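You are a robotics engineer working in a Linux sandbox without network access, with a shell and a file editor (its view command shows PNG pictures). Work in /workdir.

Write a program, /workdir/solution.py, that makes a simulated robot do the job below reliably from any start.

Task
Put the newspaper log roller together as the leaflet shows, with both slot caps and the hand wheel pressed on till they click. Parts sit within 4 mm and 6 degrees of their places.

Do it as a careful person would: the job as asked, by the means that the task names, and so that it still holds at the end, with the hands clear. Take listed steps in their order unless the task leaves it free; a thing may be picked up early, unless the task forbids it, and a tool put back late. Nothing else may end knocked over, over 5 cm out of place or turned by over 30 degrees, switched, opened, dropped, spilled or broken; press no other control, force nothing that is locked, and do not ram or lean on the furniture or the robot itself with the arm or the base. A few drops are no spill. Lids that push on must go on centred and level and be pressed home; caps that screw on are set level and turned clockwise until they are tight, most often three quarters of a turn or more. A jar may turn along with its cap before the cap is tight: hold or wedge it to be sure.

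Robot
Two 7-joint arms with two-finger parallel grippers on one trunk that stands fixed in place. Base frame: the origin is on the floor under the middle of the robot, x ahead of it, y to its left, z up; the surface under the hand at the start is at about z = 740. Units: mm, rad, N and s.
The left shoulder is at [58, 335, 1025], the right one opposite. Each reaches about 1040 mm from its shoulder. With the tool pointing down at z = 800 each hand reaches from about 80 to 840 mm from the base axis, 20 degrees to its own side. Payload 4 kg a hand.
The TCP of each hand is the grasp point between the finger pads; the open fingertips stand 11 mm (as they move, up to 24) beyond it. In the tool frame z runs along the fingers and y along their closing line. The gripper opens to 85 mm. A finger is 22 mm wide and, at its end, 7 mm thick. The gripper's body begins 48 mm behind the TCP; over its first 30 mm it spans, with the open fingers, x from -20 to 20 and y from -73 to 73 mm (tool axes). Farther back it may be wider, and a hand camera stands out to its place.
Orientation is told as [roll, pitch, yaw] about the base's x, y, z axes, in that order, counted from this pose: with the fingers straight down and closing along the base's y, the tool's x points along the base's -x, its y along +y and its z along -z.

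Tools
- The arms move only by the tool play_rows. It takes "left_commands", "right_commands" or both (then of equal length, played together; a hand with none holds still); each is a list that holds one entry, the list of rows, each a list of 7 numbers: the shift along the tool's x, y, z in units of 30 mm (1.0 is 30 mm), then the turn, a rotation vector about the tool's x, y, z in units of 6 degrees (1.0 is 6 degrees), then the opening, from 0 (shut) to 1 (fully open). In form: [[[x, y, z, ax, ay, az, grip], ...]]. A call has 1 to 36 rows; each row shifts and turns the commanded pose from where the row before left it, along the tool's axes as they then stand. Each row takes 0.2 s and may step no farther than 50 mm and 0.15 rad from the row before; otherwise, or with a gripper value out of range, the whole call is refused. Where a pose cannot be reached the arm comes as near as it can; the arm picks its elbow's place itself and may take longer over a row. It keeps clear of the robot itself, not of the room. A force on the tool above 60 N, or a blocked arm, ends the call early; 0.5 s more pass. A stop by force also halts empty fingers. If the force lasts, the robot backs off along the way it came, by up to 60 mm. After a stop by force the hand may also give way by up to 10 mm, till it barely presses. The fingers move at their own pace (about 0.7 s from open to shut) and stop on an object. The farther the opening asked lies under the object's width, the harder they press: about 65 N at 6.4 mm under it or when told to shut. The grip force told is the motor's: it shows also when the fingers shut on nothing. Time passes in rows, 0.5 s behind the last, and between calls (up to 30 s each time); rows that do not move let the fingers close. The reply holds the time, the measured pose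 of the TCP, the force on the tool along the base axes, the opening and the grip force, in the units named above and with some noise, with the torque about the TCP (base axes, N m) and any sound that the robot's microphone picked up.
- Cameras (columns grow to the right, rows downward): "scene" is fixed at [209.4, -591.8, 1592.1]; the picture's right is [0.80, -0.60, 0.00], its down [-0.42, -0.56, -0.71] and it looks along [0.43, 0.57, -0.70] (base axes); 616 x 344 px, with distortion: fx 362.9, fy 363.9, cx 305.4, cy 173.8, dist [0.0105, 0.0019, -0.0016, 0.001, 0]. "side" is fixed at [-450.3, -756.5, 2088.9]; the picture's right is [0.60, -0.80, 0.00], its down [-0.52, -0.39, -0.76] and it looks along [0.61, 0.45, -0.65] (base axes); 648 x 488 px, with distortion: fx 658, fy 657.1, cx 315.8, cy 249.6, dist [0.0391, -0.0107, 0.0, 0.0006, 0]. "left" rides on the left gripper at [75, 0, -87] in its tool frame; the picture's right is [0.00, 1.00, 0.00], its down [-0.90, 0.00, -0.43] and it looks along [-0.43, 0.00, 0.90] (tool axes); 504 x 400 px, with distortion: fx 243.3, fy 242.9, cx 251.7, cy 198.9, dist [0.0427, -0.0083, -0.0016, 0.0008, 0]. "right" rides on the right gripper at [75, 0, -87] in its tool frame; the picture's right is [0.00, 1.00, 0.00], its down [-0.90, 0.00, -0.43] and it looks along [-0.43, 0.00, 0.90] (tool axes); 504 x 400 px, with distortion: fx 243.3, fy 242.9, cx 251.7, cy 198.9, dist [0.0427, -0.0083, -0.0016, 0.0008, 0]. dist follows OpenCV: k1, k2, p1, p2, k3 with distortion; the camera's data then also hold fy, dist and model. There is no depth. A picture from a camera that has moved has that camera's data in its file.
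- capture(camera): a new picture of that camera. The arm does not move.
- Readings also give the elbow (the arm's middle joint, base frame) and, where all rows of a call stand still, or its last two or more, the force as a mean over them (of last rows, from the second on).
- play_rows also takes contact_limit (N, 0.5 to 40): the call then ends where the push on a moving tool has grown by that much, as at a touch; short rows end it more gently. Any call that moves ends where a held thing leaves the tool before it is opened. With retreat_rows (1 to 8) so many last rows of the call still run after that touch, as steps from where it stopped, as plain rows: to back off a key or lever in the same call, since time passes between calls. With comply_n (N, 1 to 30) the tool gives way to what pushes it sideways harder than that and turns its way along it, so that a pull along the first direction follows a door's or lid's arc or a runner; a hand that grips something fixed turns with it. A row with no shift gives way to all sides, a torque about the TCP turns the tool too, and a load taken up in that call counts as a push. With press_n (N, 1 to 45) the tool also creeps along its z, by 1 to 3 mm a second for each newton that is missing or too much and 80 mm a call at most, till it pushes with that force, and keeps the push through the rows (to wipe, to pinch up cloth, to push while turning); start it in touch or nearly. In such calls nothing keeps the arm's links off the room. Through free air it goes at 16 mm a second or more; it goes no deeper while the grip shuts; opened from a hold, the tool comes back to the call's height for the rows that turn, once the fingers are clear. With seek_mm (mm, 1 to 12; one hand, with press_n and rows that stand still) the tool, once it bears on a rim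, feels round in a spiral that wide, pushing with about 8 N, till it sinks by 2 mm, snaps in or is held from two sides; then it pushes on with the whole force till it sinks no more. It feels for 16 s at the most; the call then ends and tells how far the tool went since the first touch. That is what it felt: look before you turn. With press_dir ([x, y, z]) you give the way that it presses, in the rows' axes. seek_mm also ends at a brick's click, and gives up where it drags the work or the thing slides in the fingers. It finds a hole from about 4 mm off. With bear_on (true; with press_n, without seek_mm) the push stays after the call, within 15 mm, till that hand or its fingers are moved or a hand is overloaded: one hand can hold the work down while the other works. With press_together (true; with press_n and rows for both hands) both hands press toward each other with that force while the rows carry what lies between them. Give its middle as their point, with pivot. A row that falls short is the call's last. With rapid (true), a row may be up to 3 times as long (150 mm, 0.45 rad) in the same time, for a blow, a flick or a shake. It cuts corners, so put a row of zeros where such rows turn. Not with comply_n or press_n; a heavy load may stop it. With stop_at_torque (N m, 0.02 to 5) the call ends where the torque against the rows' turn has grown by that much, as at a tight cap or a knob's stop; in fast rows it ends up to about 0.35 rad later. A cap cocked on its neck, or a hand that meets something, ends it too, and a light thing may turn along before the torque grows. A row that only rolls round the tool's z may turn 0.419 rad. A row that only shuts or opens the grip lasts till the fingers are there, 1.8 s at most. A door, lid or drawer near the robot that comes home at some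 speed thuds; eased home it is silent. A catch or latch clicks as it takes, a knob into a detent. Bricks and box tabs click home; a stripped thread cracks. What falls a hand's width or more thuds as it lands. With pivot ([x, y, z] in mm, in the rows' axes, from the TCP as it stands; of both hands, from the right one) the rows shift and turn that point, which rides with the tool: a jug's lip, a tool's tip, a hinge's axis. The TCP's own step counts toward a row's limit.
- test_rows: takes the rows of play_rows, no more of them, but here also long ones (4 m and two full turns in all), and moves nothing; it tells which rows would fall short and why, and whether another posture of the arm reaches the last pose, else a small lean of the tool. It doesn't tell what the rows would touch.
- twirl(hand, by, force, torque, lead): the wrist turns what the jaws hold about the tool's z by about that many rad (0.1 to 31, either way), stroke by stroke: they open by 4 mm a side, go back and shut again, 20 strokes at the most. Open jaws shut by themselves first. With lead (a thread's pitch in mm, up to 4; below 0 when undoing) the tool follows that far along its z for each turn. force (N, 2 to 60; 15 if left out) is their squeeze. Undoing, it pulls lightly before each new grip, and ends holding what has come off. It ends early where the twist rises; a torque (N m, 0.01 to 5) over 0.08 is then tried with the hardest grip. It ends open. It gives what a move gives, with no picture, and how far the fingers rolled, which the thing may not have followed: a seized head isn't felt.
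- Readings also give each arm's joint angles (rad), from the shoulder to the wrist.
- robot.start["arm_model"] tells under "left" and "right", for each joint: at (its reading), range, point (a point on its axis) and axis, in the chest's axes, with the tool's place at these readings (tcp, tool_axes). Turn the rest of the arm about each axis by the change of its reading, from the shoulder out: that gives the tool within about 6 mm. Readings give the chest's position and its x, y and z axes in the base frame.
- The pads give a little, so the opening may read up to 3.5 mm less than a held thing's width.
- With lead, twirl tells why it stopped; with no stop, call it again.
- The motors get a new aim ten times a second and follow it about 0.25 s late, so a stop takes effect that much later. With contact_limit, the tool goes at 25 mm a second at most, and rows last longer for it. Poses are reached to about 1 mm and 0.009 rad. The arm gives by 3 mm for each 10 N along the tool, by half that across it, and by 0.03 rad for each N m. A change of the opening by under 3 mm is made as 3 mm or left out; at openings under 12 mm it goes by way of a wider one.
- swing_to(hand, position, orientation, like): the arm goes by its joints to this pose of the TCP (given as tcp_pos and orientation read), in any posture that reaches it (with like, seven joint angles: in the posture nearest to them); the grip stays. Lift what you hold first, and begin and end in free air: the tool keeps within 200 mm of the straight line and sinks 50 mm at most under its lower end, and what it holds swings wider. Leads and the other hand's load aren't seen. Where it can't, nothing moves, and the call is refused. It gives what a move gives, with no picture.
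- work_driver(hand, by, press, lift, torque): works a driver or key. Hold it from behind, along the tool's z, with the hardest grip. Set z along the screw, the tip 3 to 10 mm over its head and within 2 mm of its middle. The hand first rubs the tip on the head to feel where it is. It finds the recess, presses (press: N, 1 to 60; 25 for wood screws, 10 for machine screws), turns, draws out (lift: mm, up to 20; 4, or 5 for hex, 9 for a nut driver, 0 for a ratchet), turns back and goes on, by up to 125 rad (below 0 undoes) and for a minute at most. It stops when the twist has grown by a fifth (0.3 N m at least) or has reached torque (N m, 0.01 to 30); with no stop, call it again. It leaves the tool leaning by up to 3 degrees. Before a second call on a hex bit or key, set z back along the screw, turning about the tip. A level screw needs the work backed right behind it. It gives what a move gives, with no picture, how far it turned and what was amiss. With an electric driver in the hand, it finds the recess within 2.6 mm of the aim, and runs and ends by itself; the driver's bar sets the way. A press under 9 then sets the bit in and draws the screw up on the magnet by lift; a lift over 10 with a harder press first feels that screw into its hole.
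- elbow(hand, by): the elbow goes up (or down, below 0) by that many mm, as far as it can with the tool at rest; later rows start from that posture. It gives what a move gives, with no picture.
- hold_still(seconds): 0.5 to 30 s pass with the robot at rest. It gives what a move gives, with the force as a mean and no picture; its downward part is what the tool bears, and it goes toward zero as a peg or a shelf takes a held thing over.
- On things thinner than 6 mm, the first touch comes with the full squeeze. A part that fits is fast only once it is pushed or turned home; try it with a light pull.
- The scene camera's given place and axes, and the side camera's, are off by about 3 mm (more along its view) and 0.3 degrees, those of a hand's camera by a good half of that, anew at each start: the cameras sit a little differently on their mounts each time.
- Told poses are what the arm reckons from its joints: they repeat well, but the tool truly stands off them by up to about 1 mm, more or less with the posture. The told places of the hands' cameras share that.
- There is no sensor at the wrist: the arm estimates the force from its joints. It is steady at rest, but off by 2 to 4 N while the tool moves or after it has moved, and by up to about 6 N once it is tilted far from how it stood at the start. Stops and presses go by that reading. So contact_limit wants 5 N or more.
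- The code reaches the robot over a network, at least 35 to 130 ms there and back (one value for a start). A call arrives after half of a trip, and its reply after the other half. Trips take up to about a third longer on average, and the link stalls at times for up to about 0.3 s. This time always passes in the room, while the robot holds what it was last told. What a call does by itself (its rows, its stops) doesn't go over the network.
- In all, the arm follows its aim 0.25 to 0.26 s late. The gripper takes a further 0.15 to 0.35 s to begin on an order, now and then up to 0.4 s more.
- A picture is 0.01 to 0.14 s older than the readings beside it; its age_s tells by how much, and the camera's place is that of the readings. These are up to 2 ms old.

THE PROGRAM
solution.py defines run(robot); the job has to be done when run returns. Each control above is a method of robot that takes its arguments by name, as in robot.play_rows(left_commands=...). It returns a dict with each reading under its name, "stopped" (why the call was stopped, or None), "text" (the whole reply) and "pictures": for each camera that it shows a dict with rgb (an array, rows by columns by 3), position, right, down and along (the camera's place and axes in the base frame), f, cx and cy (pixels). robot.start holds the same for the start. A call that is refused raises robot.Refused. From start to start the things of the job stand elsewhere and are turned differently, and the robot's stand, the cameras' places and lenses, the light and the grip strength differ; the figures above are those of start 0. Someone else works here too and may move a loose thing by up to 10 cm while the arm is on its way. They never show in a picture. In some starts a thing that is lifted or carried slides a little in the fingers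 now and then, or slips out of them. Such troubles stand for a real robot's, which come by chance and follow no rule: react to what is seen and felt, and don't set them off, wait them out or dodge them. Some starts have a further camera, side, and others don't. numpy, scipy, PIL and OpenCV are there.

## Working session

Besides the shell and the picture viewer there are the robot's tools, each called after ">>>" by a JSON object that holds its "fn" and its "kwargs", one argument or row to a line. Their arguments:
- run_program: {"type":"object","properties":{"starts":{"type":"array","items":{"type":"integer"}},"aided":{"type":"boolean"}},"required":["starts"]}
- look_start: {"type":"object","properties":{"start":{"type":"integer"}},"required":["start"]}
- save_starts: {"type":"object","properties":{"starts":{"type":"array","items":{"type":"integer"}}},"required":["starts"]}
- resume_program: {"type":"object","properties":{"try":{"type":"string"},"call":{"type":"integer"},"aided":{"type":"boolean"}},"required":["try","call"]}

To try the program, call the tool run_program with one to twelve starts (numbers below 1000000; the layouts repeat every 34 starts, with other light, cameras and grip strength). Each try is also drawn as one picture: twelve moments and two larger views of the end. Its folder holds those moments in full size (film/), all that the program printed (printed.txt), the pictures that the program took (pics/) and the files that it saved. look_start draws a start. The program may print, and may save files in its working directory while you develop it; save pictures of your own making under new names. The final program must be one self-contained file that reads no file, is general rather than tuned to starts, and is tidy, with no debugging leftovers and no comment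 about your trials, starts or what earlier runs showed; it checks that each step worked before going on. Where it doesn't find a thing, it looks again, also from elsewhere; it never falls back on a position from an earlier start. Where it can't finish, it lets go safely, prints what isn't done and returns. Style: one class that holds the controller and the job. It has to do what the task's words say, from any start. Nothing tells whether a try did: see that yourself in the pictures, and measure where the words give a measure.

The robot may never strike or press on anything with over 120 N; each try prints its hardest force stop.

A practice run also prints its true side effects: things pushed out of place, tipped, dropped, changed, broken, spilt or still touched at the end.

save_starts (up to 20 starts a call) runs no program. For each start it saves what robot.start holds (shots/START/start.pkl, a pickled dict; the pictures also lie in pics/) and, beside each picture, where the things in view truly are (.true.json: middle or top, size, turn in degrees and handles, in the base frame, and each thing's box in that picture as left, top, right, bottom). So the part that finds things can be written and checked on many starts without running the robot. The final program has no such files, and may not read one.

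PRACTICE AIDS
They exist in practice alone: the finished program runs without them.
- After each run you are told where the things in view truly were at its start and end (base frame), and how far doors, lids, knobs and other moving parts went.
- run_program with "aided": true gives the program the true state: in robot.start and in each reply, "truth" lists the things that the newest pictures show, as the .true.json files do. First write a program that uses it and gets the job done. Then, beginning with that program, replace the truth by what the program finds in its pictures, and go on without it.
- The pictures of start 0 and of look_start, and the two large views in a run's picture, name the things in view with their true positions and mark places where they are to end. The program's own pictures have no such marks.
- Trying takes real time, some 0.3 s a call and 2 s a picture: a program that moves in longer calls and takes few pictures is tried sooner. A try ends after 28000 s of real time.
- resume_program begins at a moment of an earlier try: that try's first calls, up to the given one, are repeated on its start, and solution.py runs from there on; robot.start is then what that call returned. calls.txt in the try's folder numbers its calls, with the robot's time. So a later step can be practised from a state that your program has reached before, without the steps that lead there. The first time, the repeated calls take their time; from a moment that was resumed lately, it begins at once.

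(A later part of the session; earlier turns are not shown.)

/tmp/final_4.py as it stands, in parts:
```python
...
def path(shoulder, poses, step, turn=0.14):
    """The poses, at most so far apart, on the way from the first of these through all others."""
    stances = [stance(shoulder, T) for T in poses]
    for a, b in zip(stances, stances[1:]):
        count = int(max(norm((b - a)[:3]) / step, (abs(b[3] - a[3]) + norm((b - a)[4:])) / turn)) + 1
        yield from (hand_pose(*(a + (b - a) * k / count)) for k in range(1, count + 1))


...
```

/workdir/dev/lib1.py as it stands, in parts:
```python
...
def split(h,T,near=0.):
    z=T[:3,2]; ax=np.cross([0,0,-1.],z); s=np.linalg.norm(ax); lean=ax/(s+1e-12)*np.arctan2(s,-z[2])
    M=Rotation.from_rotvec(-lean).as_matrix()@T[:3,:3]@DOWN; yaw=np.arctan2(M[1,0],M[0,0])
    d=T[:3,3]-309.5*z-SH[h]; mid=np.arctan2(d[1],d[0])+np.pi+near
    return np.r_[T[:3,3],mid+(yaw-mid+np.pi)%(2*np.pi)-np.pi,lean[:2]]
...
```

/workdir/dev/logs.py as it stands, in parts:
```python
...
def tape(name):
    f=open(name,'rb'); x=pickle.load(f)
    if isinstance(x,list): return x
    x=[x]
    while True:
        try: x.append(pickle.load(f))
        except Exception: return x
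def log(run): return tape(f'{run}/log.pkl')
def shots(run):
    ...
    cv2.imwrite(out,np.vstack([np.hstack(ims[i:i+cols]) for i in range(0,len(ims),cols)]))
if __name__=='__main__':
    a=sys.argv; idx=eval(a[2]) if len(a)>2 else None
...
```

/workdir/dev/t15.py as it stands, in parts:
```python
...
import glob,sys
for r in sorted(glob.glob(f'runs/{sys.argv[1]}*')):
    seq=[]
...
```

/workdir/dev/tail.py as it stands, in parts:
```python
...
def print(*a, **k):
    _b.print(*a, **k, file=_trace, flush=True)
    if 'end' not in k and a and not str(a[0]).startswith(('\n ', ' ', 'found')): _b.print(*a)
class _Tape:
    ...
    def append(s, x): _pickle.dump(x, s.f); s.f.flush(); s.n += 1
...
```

```bash
cd /workdir && sed -n 165,212p runs/061_start1032/calls.txt | awk '{printf "%s:%s%s ", $1,$2,($4=="capture"?"C":"")}'; echo; python3 - <<'EOF'
import cv2,glob,numpy as np
F=[f for f in sorted(glob.glob('/workdir/runs/061_start1032/pics/*.png')) if 168<=int(f.split('/')[-1][:3])<=212]
print([f.split('/')[-1] for f in F])
ims=[]
for f in F[:12]:
    im=cv2.resize(cv2.imread(f),None,fx=.62,fy=.62,interpolation=cv2.INTER_AREA); cv2.putText(im,f.split('/')[-1],(4,14),0,.45,(0,255,255),1); ims.append(im)
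while len(ims)%4: ims.append(ims[0]*0)
cv2.imwrite('/workdir/view/a.png',np.vstack([np.hstack(ims[i:i+4]) for i in range(0,len(ims),4)]))
EOF
```

```text
165:338.6 166:338.7C 167:342.4 168:342.6C 169:343.9 170:345.6 171:346.8 172:349.7 173:351.2 174:352.4 175:353.5 176:355.5 177:360.6 178:364.2 179:364.4C 180:367.0 181:367.1C 182:370.4 183:370.5C 184:372.6 185:372.7C 186:376.4 187:376.5C 188:382.4 189:385.5 190:385.6C 191:388.5 192:388.6C 193:391.9 194:392.0C 195:394.9 196:395.1C 197:398.9 198:399.1C 199:417.8 200:421.9 201:422.0C 202:425.3 203:425.4C 204:428.9 205:429.0C 206:432.3 207:434.0 208:434.2C 209:445.5 210:446.9 211:447.0C 212:450.1 
['169_right.png', '171_right.png', '181_right.png', '184_right.png', '187_right.png', '193_right.png', '196_right.png', '198_right.png', '211_right.png']
```

View /workdir/view/a.png

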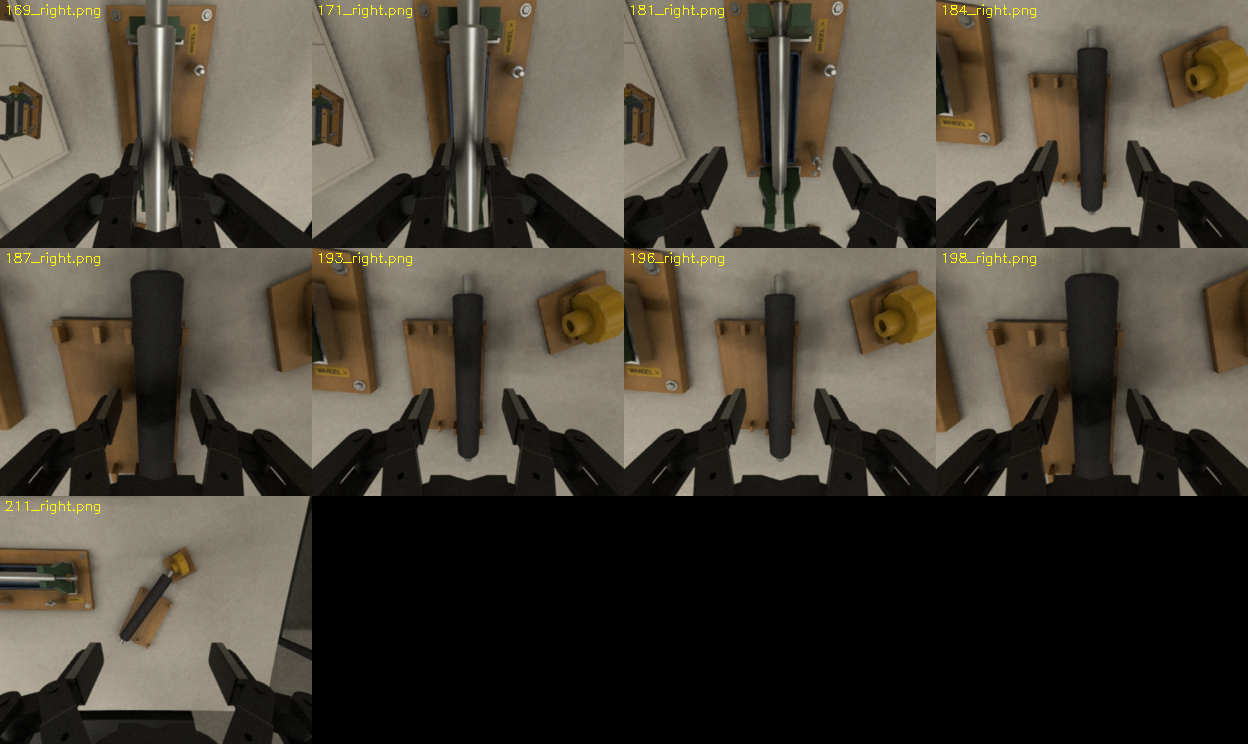

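```bash
cd /workdir && cat > solution.py <<'EOF'
def run(robot):
    s = robot.start
    print(s['t'], s.get('stopped'), s.get('heard'), s['right_tcp_pos'], s['right_grip_width'], s['right_wrist_force'])
    for cam in ('right', 'scene'):
        r = robot.capture(camera=cam)
        print(cam, [(t['name'], t['centre'], t.get('turn'), t.get('tilt')) for t in r.get('truth') or [] if t['name'] in ('shaft rest', 'pressure roller')])
EOF
```

```text
(no output)
```

>>> {"fn": "resume_program", "kwargs": {
  "try": "061_start1032",
  "call": 171,
  "aided": true
}}

```text
start 1032: the program ran to its end; ended at 347 s after 2 calls; force stops 0; side effects: lr roller is still touched; picture: runs/062_start1032/film.png
truly, at the start (base frame, mm): side cheek middle [734.0, 427.0, 808.0], turned -108.0 degrees; side cheek middle [719.0, 378.0, 808.0], turned -108.0 degrees; water trough middle [759.0, 104.0, 754.0], turned -94.0 degrees; feed board middle [581.0, 430.0, 746.0], turned -112.0 degrees; winding spindle middle [589.0, -219.0, 759.0], turned -84.0 degrees; pressure roller middle [582.0, -276.0, 764.0], turned -84.0 degrees; slot cap middle [665.0, 256.0, 748.0], turned -160.0 degrees; slot cap middle [434.0, 351.0, 748.0], turned 153.0 degrees; hand wheel middle [674.0, -386.0, 772.0], turned 28.0 degrees; shaft rest middle [579.0, -248.0, 752.0], turned -84.0 degrees; cheek holder middle [727.0, 403.0, 753.0], turned -108.0 degrees
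truly, at the end (base frame, mm): side cheek middle [640.0, 112.0, 818.0], turned -90.0 degrees; side cheek middle [640.0, -112.0, 818.0], turned -90.0 degrees; water trough middle [641.0, 0.0, 772.0], turned -90.0 degrees; feed board middle [581.0, 430.0, 746.0], turned -112.0 degrees; winding spindle middle [641.0, -13.0, 820.0], turned -180.0 degrees; pressure roller middle [582.0, -276.0, 788.0], turned -84.0 degrees; slot cap middle [665.0, 256.0, 748.0], turned -160.0 degrees; slot cap middle [434.0, 351.0, 748.0], turned 153.0 degrees; hand wheel middle [674.0, -386.0, 772.0], turned 28.0 degrees; shaft rest middle [579.0, -248.0, 752.0], turned -84.0 degrees; wheel rest middle [677.0, -393.0, 749.0], turned -62.0 degrees; leaflet middle [934.0, -95.0, 873.0], turned -89.0 degrees
346.8 None None [599.5, -274.2, 800.4] 31.1 [-2.4, -0.1, -2.0]
right [('pressure roller', [582.0, -276.0, 788.0], None, 90), ('shaft rest', [579.0, -248.0, 752.0], None, 0)]
scene [('pressure roller', [582.0, -276.0, 788.0], None, 90), ('shaft rest', [579.0, -248.0, 752.0], None, 0)]
```

>>> {"fn": "resume_program", "kwargs": {
  "try": "061_start1032",
  "call": 172,
  "aided": true
}}

```text
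start 1032: the program ran to its end; ended at 350 s after 2 calls; force stops 0; side effects: none; picture: runs/063_start1032/film.png
truly, at the start (base frame, mm): side cheek middle [734.0, 427.0, 808.0], turned -108.0 degrees; side cheek middle [719.0, 378.0, 808.0], turned -108.0 degrees; water trough middle [759.0, 104.0, 754.0], turned -94.0 degrees; feed board middle [581.0, 430.0, 746.0], turned -112.0 degrees; winding spindle middle [589.0, -219.0, 759.0], turned -84.0 degrees; pressure roller middle [582.0, -276.0, 764.0], turned -84.0 degrees; slot cap middle [665.0, 256.0, 748.0], turned -160.0 degrees; slot cap middle [434.0, 351.0, 748.0], turned 153.0 degrees; hand wheel middle [674.0, -386.0, 772.0], turned 28.0 degrees; shaft rest middle [579.0, -248.0, 752.0], turned -84.0 degrees; cheek holder middle [727.0, 403.0, 753.0], turned -108.0 degrees
truly, at the end (base frame, mm): side cheek middle [640.0, 112.0, 818.0], turned -90.0 degrees; side cheek middle [640.0, -112.0, 818.0], turned -90.0 degrees; water trough middle [641.0, 0.0, 772.0], turned -90.0 degrees; feed board middle [581.0, 430.0, 746.0], turned -112.0 degrees; winding spindle middle [641.0, -13.0, 820.0], turned -180.0 degrees; pressure roller middle [562.0, -298.0, 774.0], turned -122.0 degrees; slot cap middle [665.0, 256.0, 748.0], turned -160.0 degrees; slot cap middle [434.0, 351.0, 748.0], turned 153.0 degrees; hand wheel middle [674.0, -386.0, 772.0], turned 28.0 degrees; shaft rest middle [528.0, -295.0, 752.0], turned -117.0 degrees; wheel rest middle [677.0, -393.0, 749.0], turned -62.0 degrees; leaflet middle [934.0, -95.0, 873.0], turned -89.0 degrees
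349.7 stopped in row 8 (right hand): the held thing left the tool; the commanded pose is now the measured one None [614.8, -163.2, 940.5] 0.0 [-0.3, 0.5, 0.6]
right [('pressure roller', [562.0, -298.0, 774.0], None, 88), ('shaft rest', [528.0, -295.0, 752.0], None, 0)]
scene [('pressure roller', [562.0, -298.0, 774.0], None, 88), ('shaft rest', [528.0, -295.0, 752.0], None, 0)]
```

```bash
cd /workdir && cp /tmp/final_4.py solution.py && export OMP_NUM_THREADS=1 OPENBLAS_NUM_THREADS=1 && cat > dev/hold.py <<'EOF'
# how far the holders and the leaflet moved in each recorded run
from logs import *
import glob,sys,os,multiprocessing as mp
def one(r):
    first,last={},{}
    try:
        for c in tape(r+'/log.pkl'):
            for t in (c[2].get('truth') or []):
                if t['name'] in('shaft rest','wheel rest','cheek holder','leaflet'): first.setdefault(t['name'],t); last[t['name']]=t
    except Exception as e: return r,None
    out=[]
    for n in first:
        a,b=first[n],last[n]; k=[k for k in a if 'turn' in k or 'yaw' in k][0]
        out.append((n,round(float(np.linalg.norm(np.subtract(a['centre'],b['centre'])))),round(abs((a[k]-b[k]+180)%360-180)),b['tilt']))
    return r,out
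if __name__=='__main__':
    R=mp.Pool(2).map(one,[r for r in sorted(glob.glob(f'runs/{sys.argv[1]}*')) if os.path.exists(r+'/log.pkl')],1)
    R=[(r,o) for r,o in R if o]
    for r,o in R:
        o=[x for x in o if x[1]>12 or x[2]>8 or x[3]>3]
        if o: print(r[5:],o)
    print(len(R),'runs')
EOF
time python3 dev/hold.py 0; df -h /workdir | tail -1
```

```text
036_start157 [('shaft rest', 30, 13, 0)]
036_start158 [('shaft rest', 17, 6, 0)]
037_start155 [('shaft rest', 28, 4, 0)]
043_start181 [('wheel rest', 21, 9, 0)]
055_start255 [('shaft rest', 8, 11, 0)]
217 runs
/dev/vda        252G   24G   58G  30% /
real	0m12.478s
user	0m3.759s
sys	0m5.074s
```

```bash
cd /workdir && md5sum solution.py /tmp/final_4.py runs/061_start1039/solution.py && python3 - <<'EOF'
import cv2,glob,numpy as np
ims=[]
for s in range(1030,1040):
    F=sorted(glob.glob(f'/workdir/runs/061_start{s}/pics/*.png'),key=lambda f:int(f.split('/')[-1].split('_')[0]))
    # the look at the fitted board comes four pictures before the last look at the wheel
    im=cv2.imread(F[-5]); im=(255*(im/255)**.75).astype(np.uint8)
    im=cv2.resize(im,None,fx=.66,fy=.66,interpolation=cv2.INTER_AREA); cv2.putText(im,f'{s} '+F[-5].split('/')[-1],(4,14),0,.45,(0,255,255),1); ims.append(im)
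while len(ims)%4: ims.append(ims[0]*0)
cv2.imwrite('/workdir/view/a.png',np.vstack([np.hstack(ims[i:i+4]) for i in range(0,len(ims),4)]))
EOF
```

```text
9d3fa1f2472075e51b3e714adba0827d  solution.py
9d3fa1f2472075e51b3e714adba0827d  /tmp/final_4.py
9d3fa1f2472075e51b3e714adba0827d  runs/061_start1039/solution.py
```

View /workdir/view/a.png

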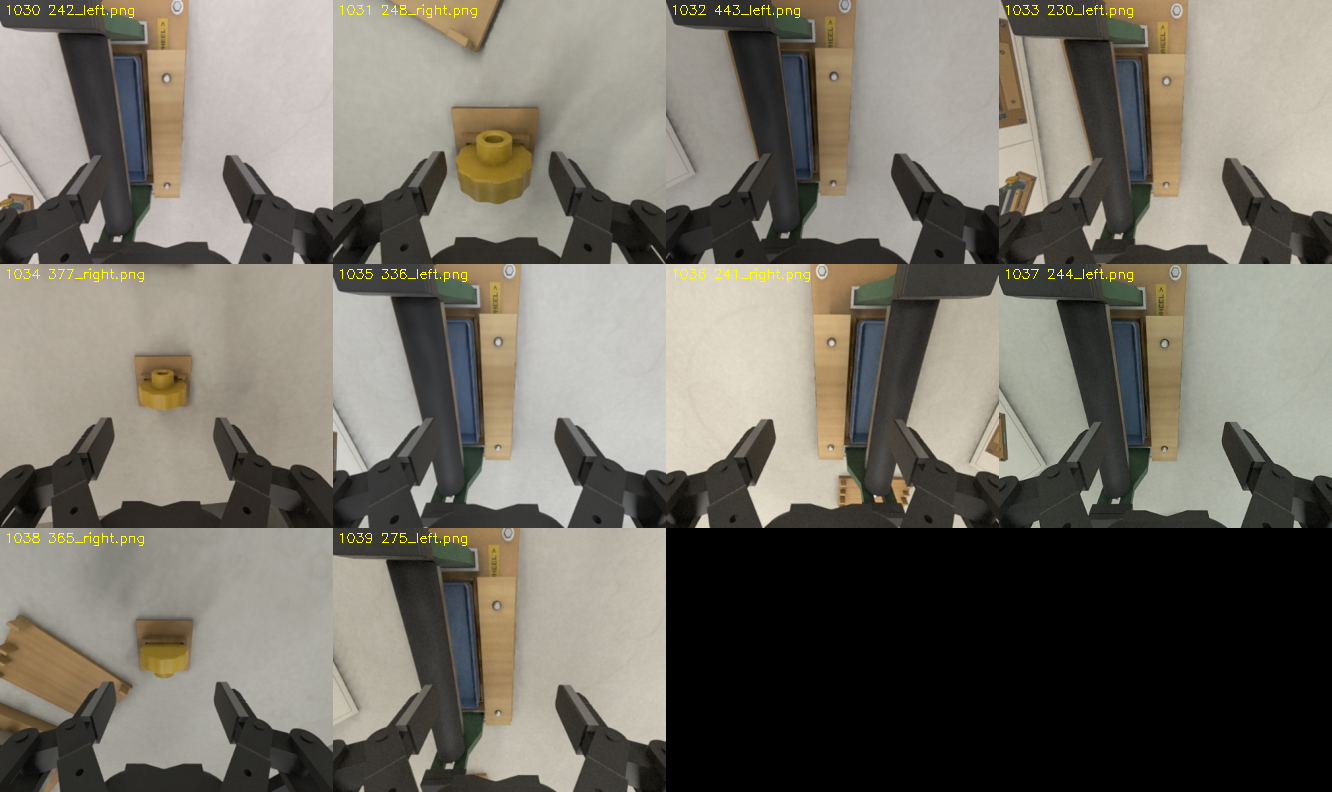

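```bash
cd /workdir && python3 - <<'EOF'
import cv2,glob,numpy as np
rows=[]
for s in (1034,1035,1038):
    F=sorted(glob.glob(f'/workdir/runs/061_start{s}/film/*.png')); row=[]
    for f in (F[0],F[-1]):
        im=cv2.imread(f); im=cv2.resize(im,(640,358),interpolation=cv2.INTER_CUBIC); cv2.putText(im,f'{s} '+f.split('/')[-1],(4,14),0,.45,(0,255,255),1); row.append(im)
    rows.append(np.hstack(row))
cv2.imwrite('/workdir/view/a.png',np.vstack(rows))
EOF
```

```text
(no output)
```

View /workdir/view/a.png

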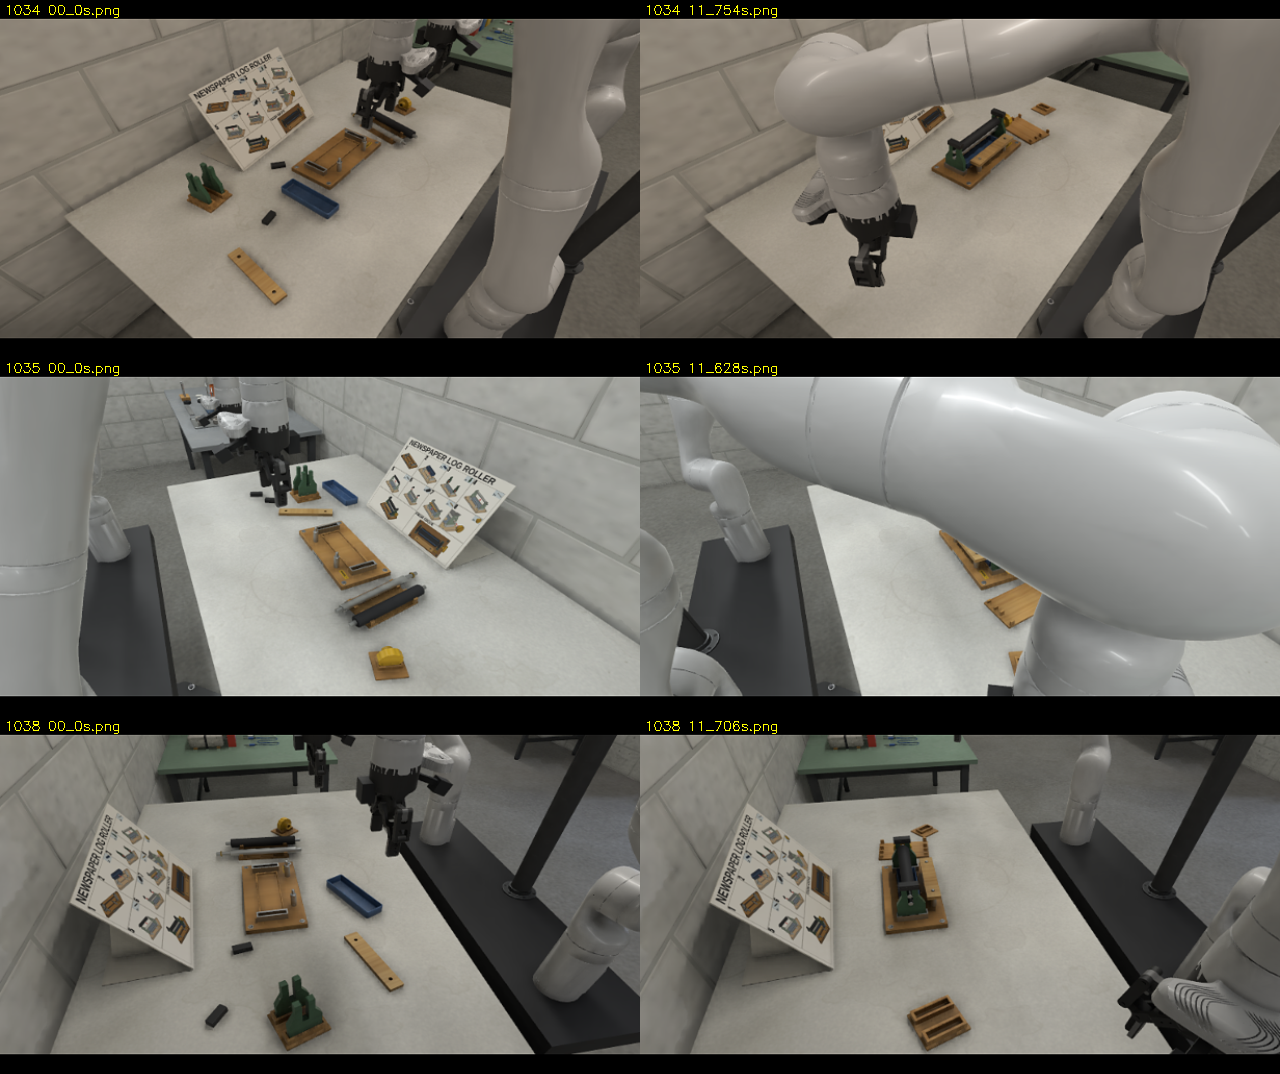

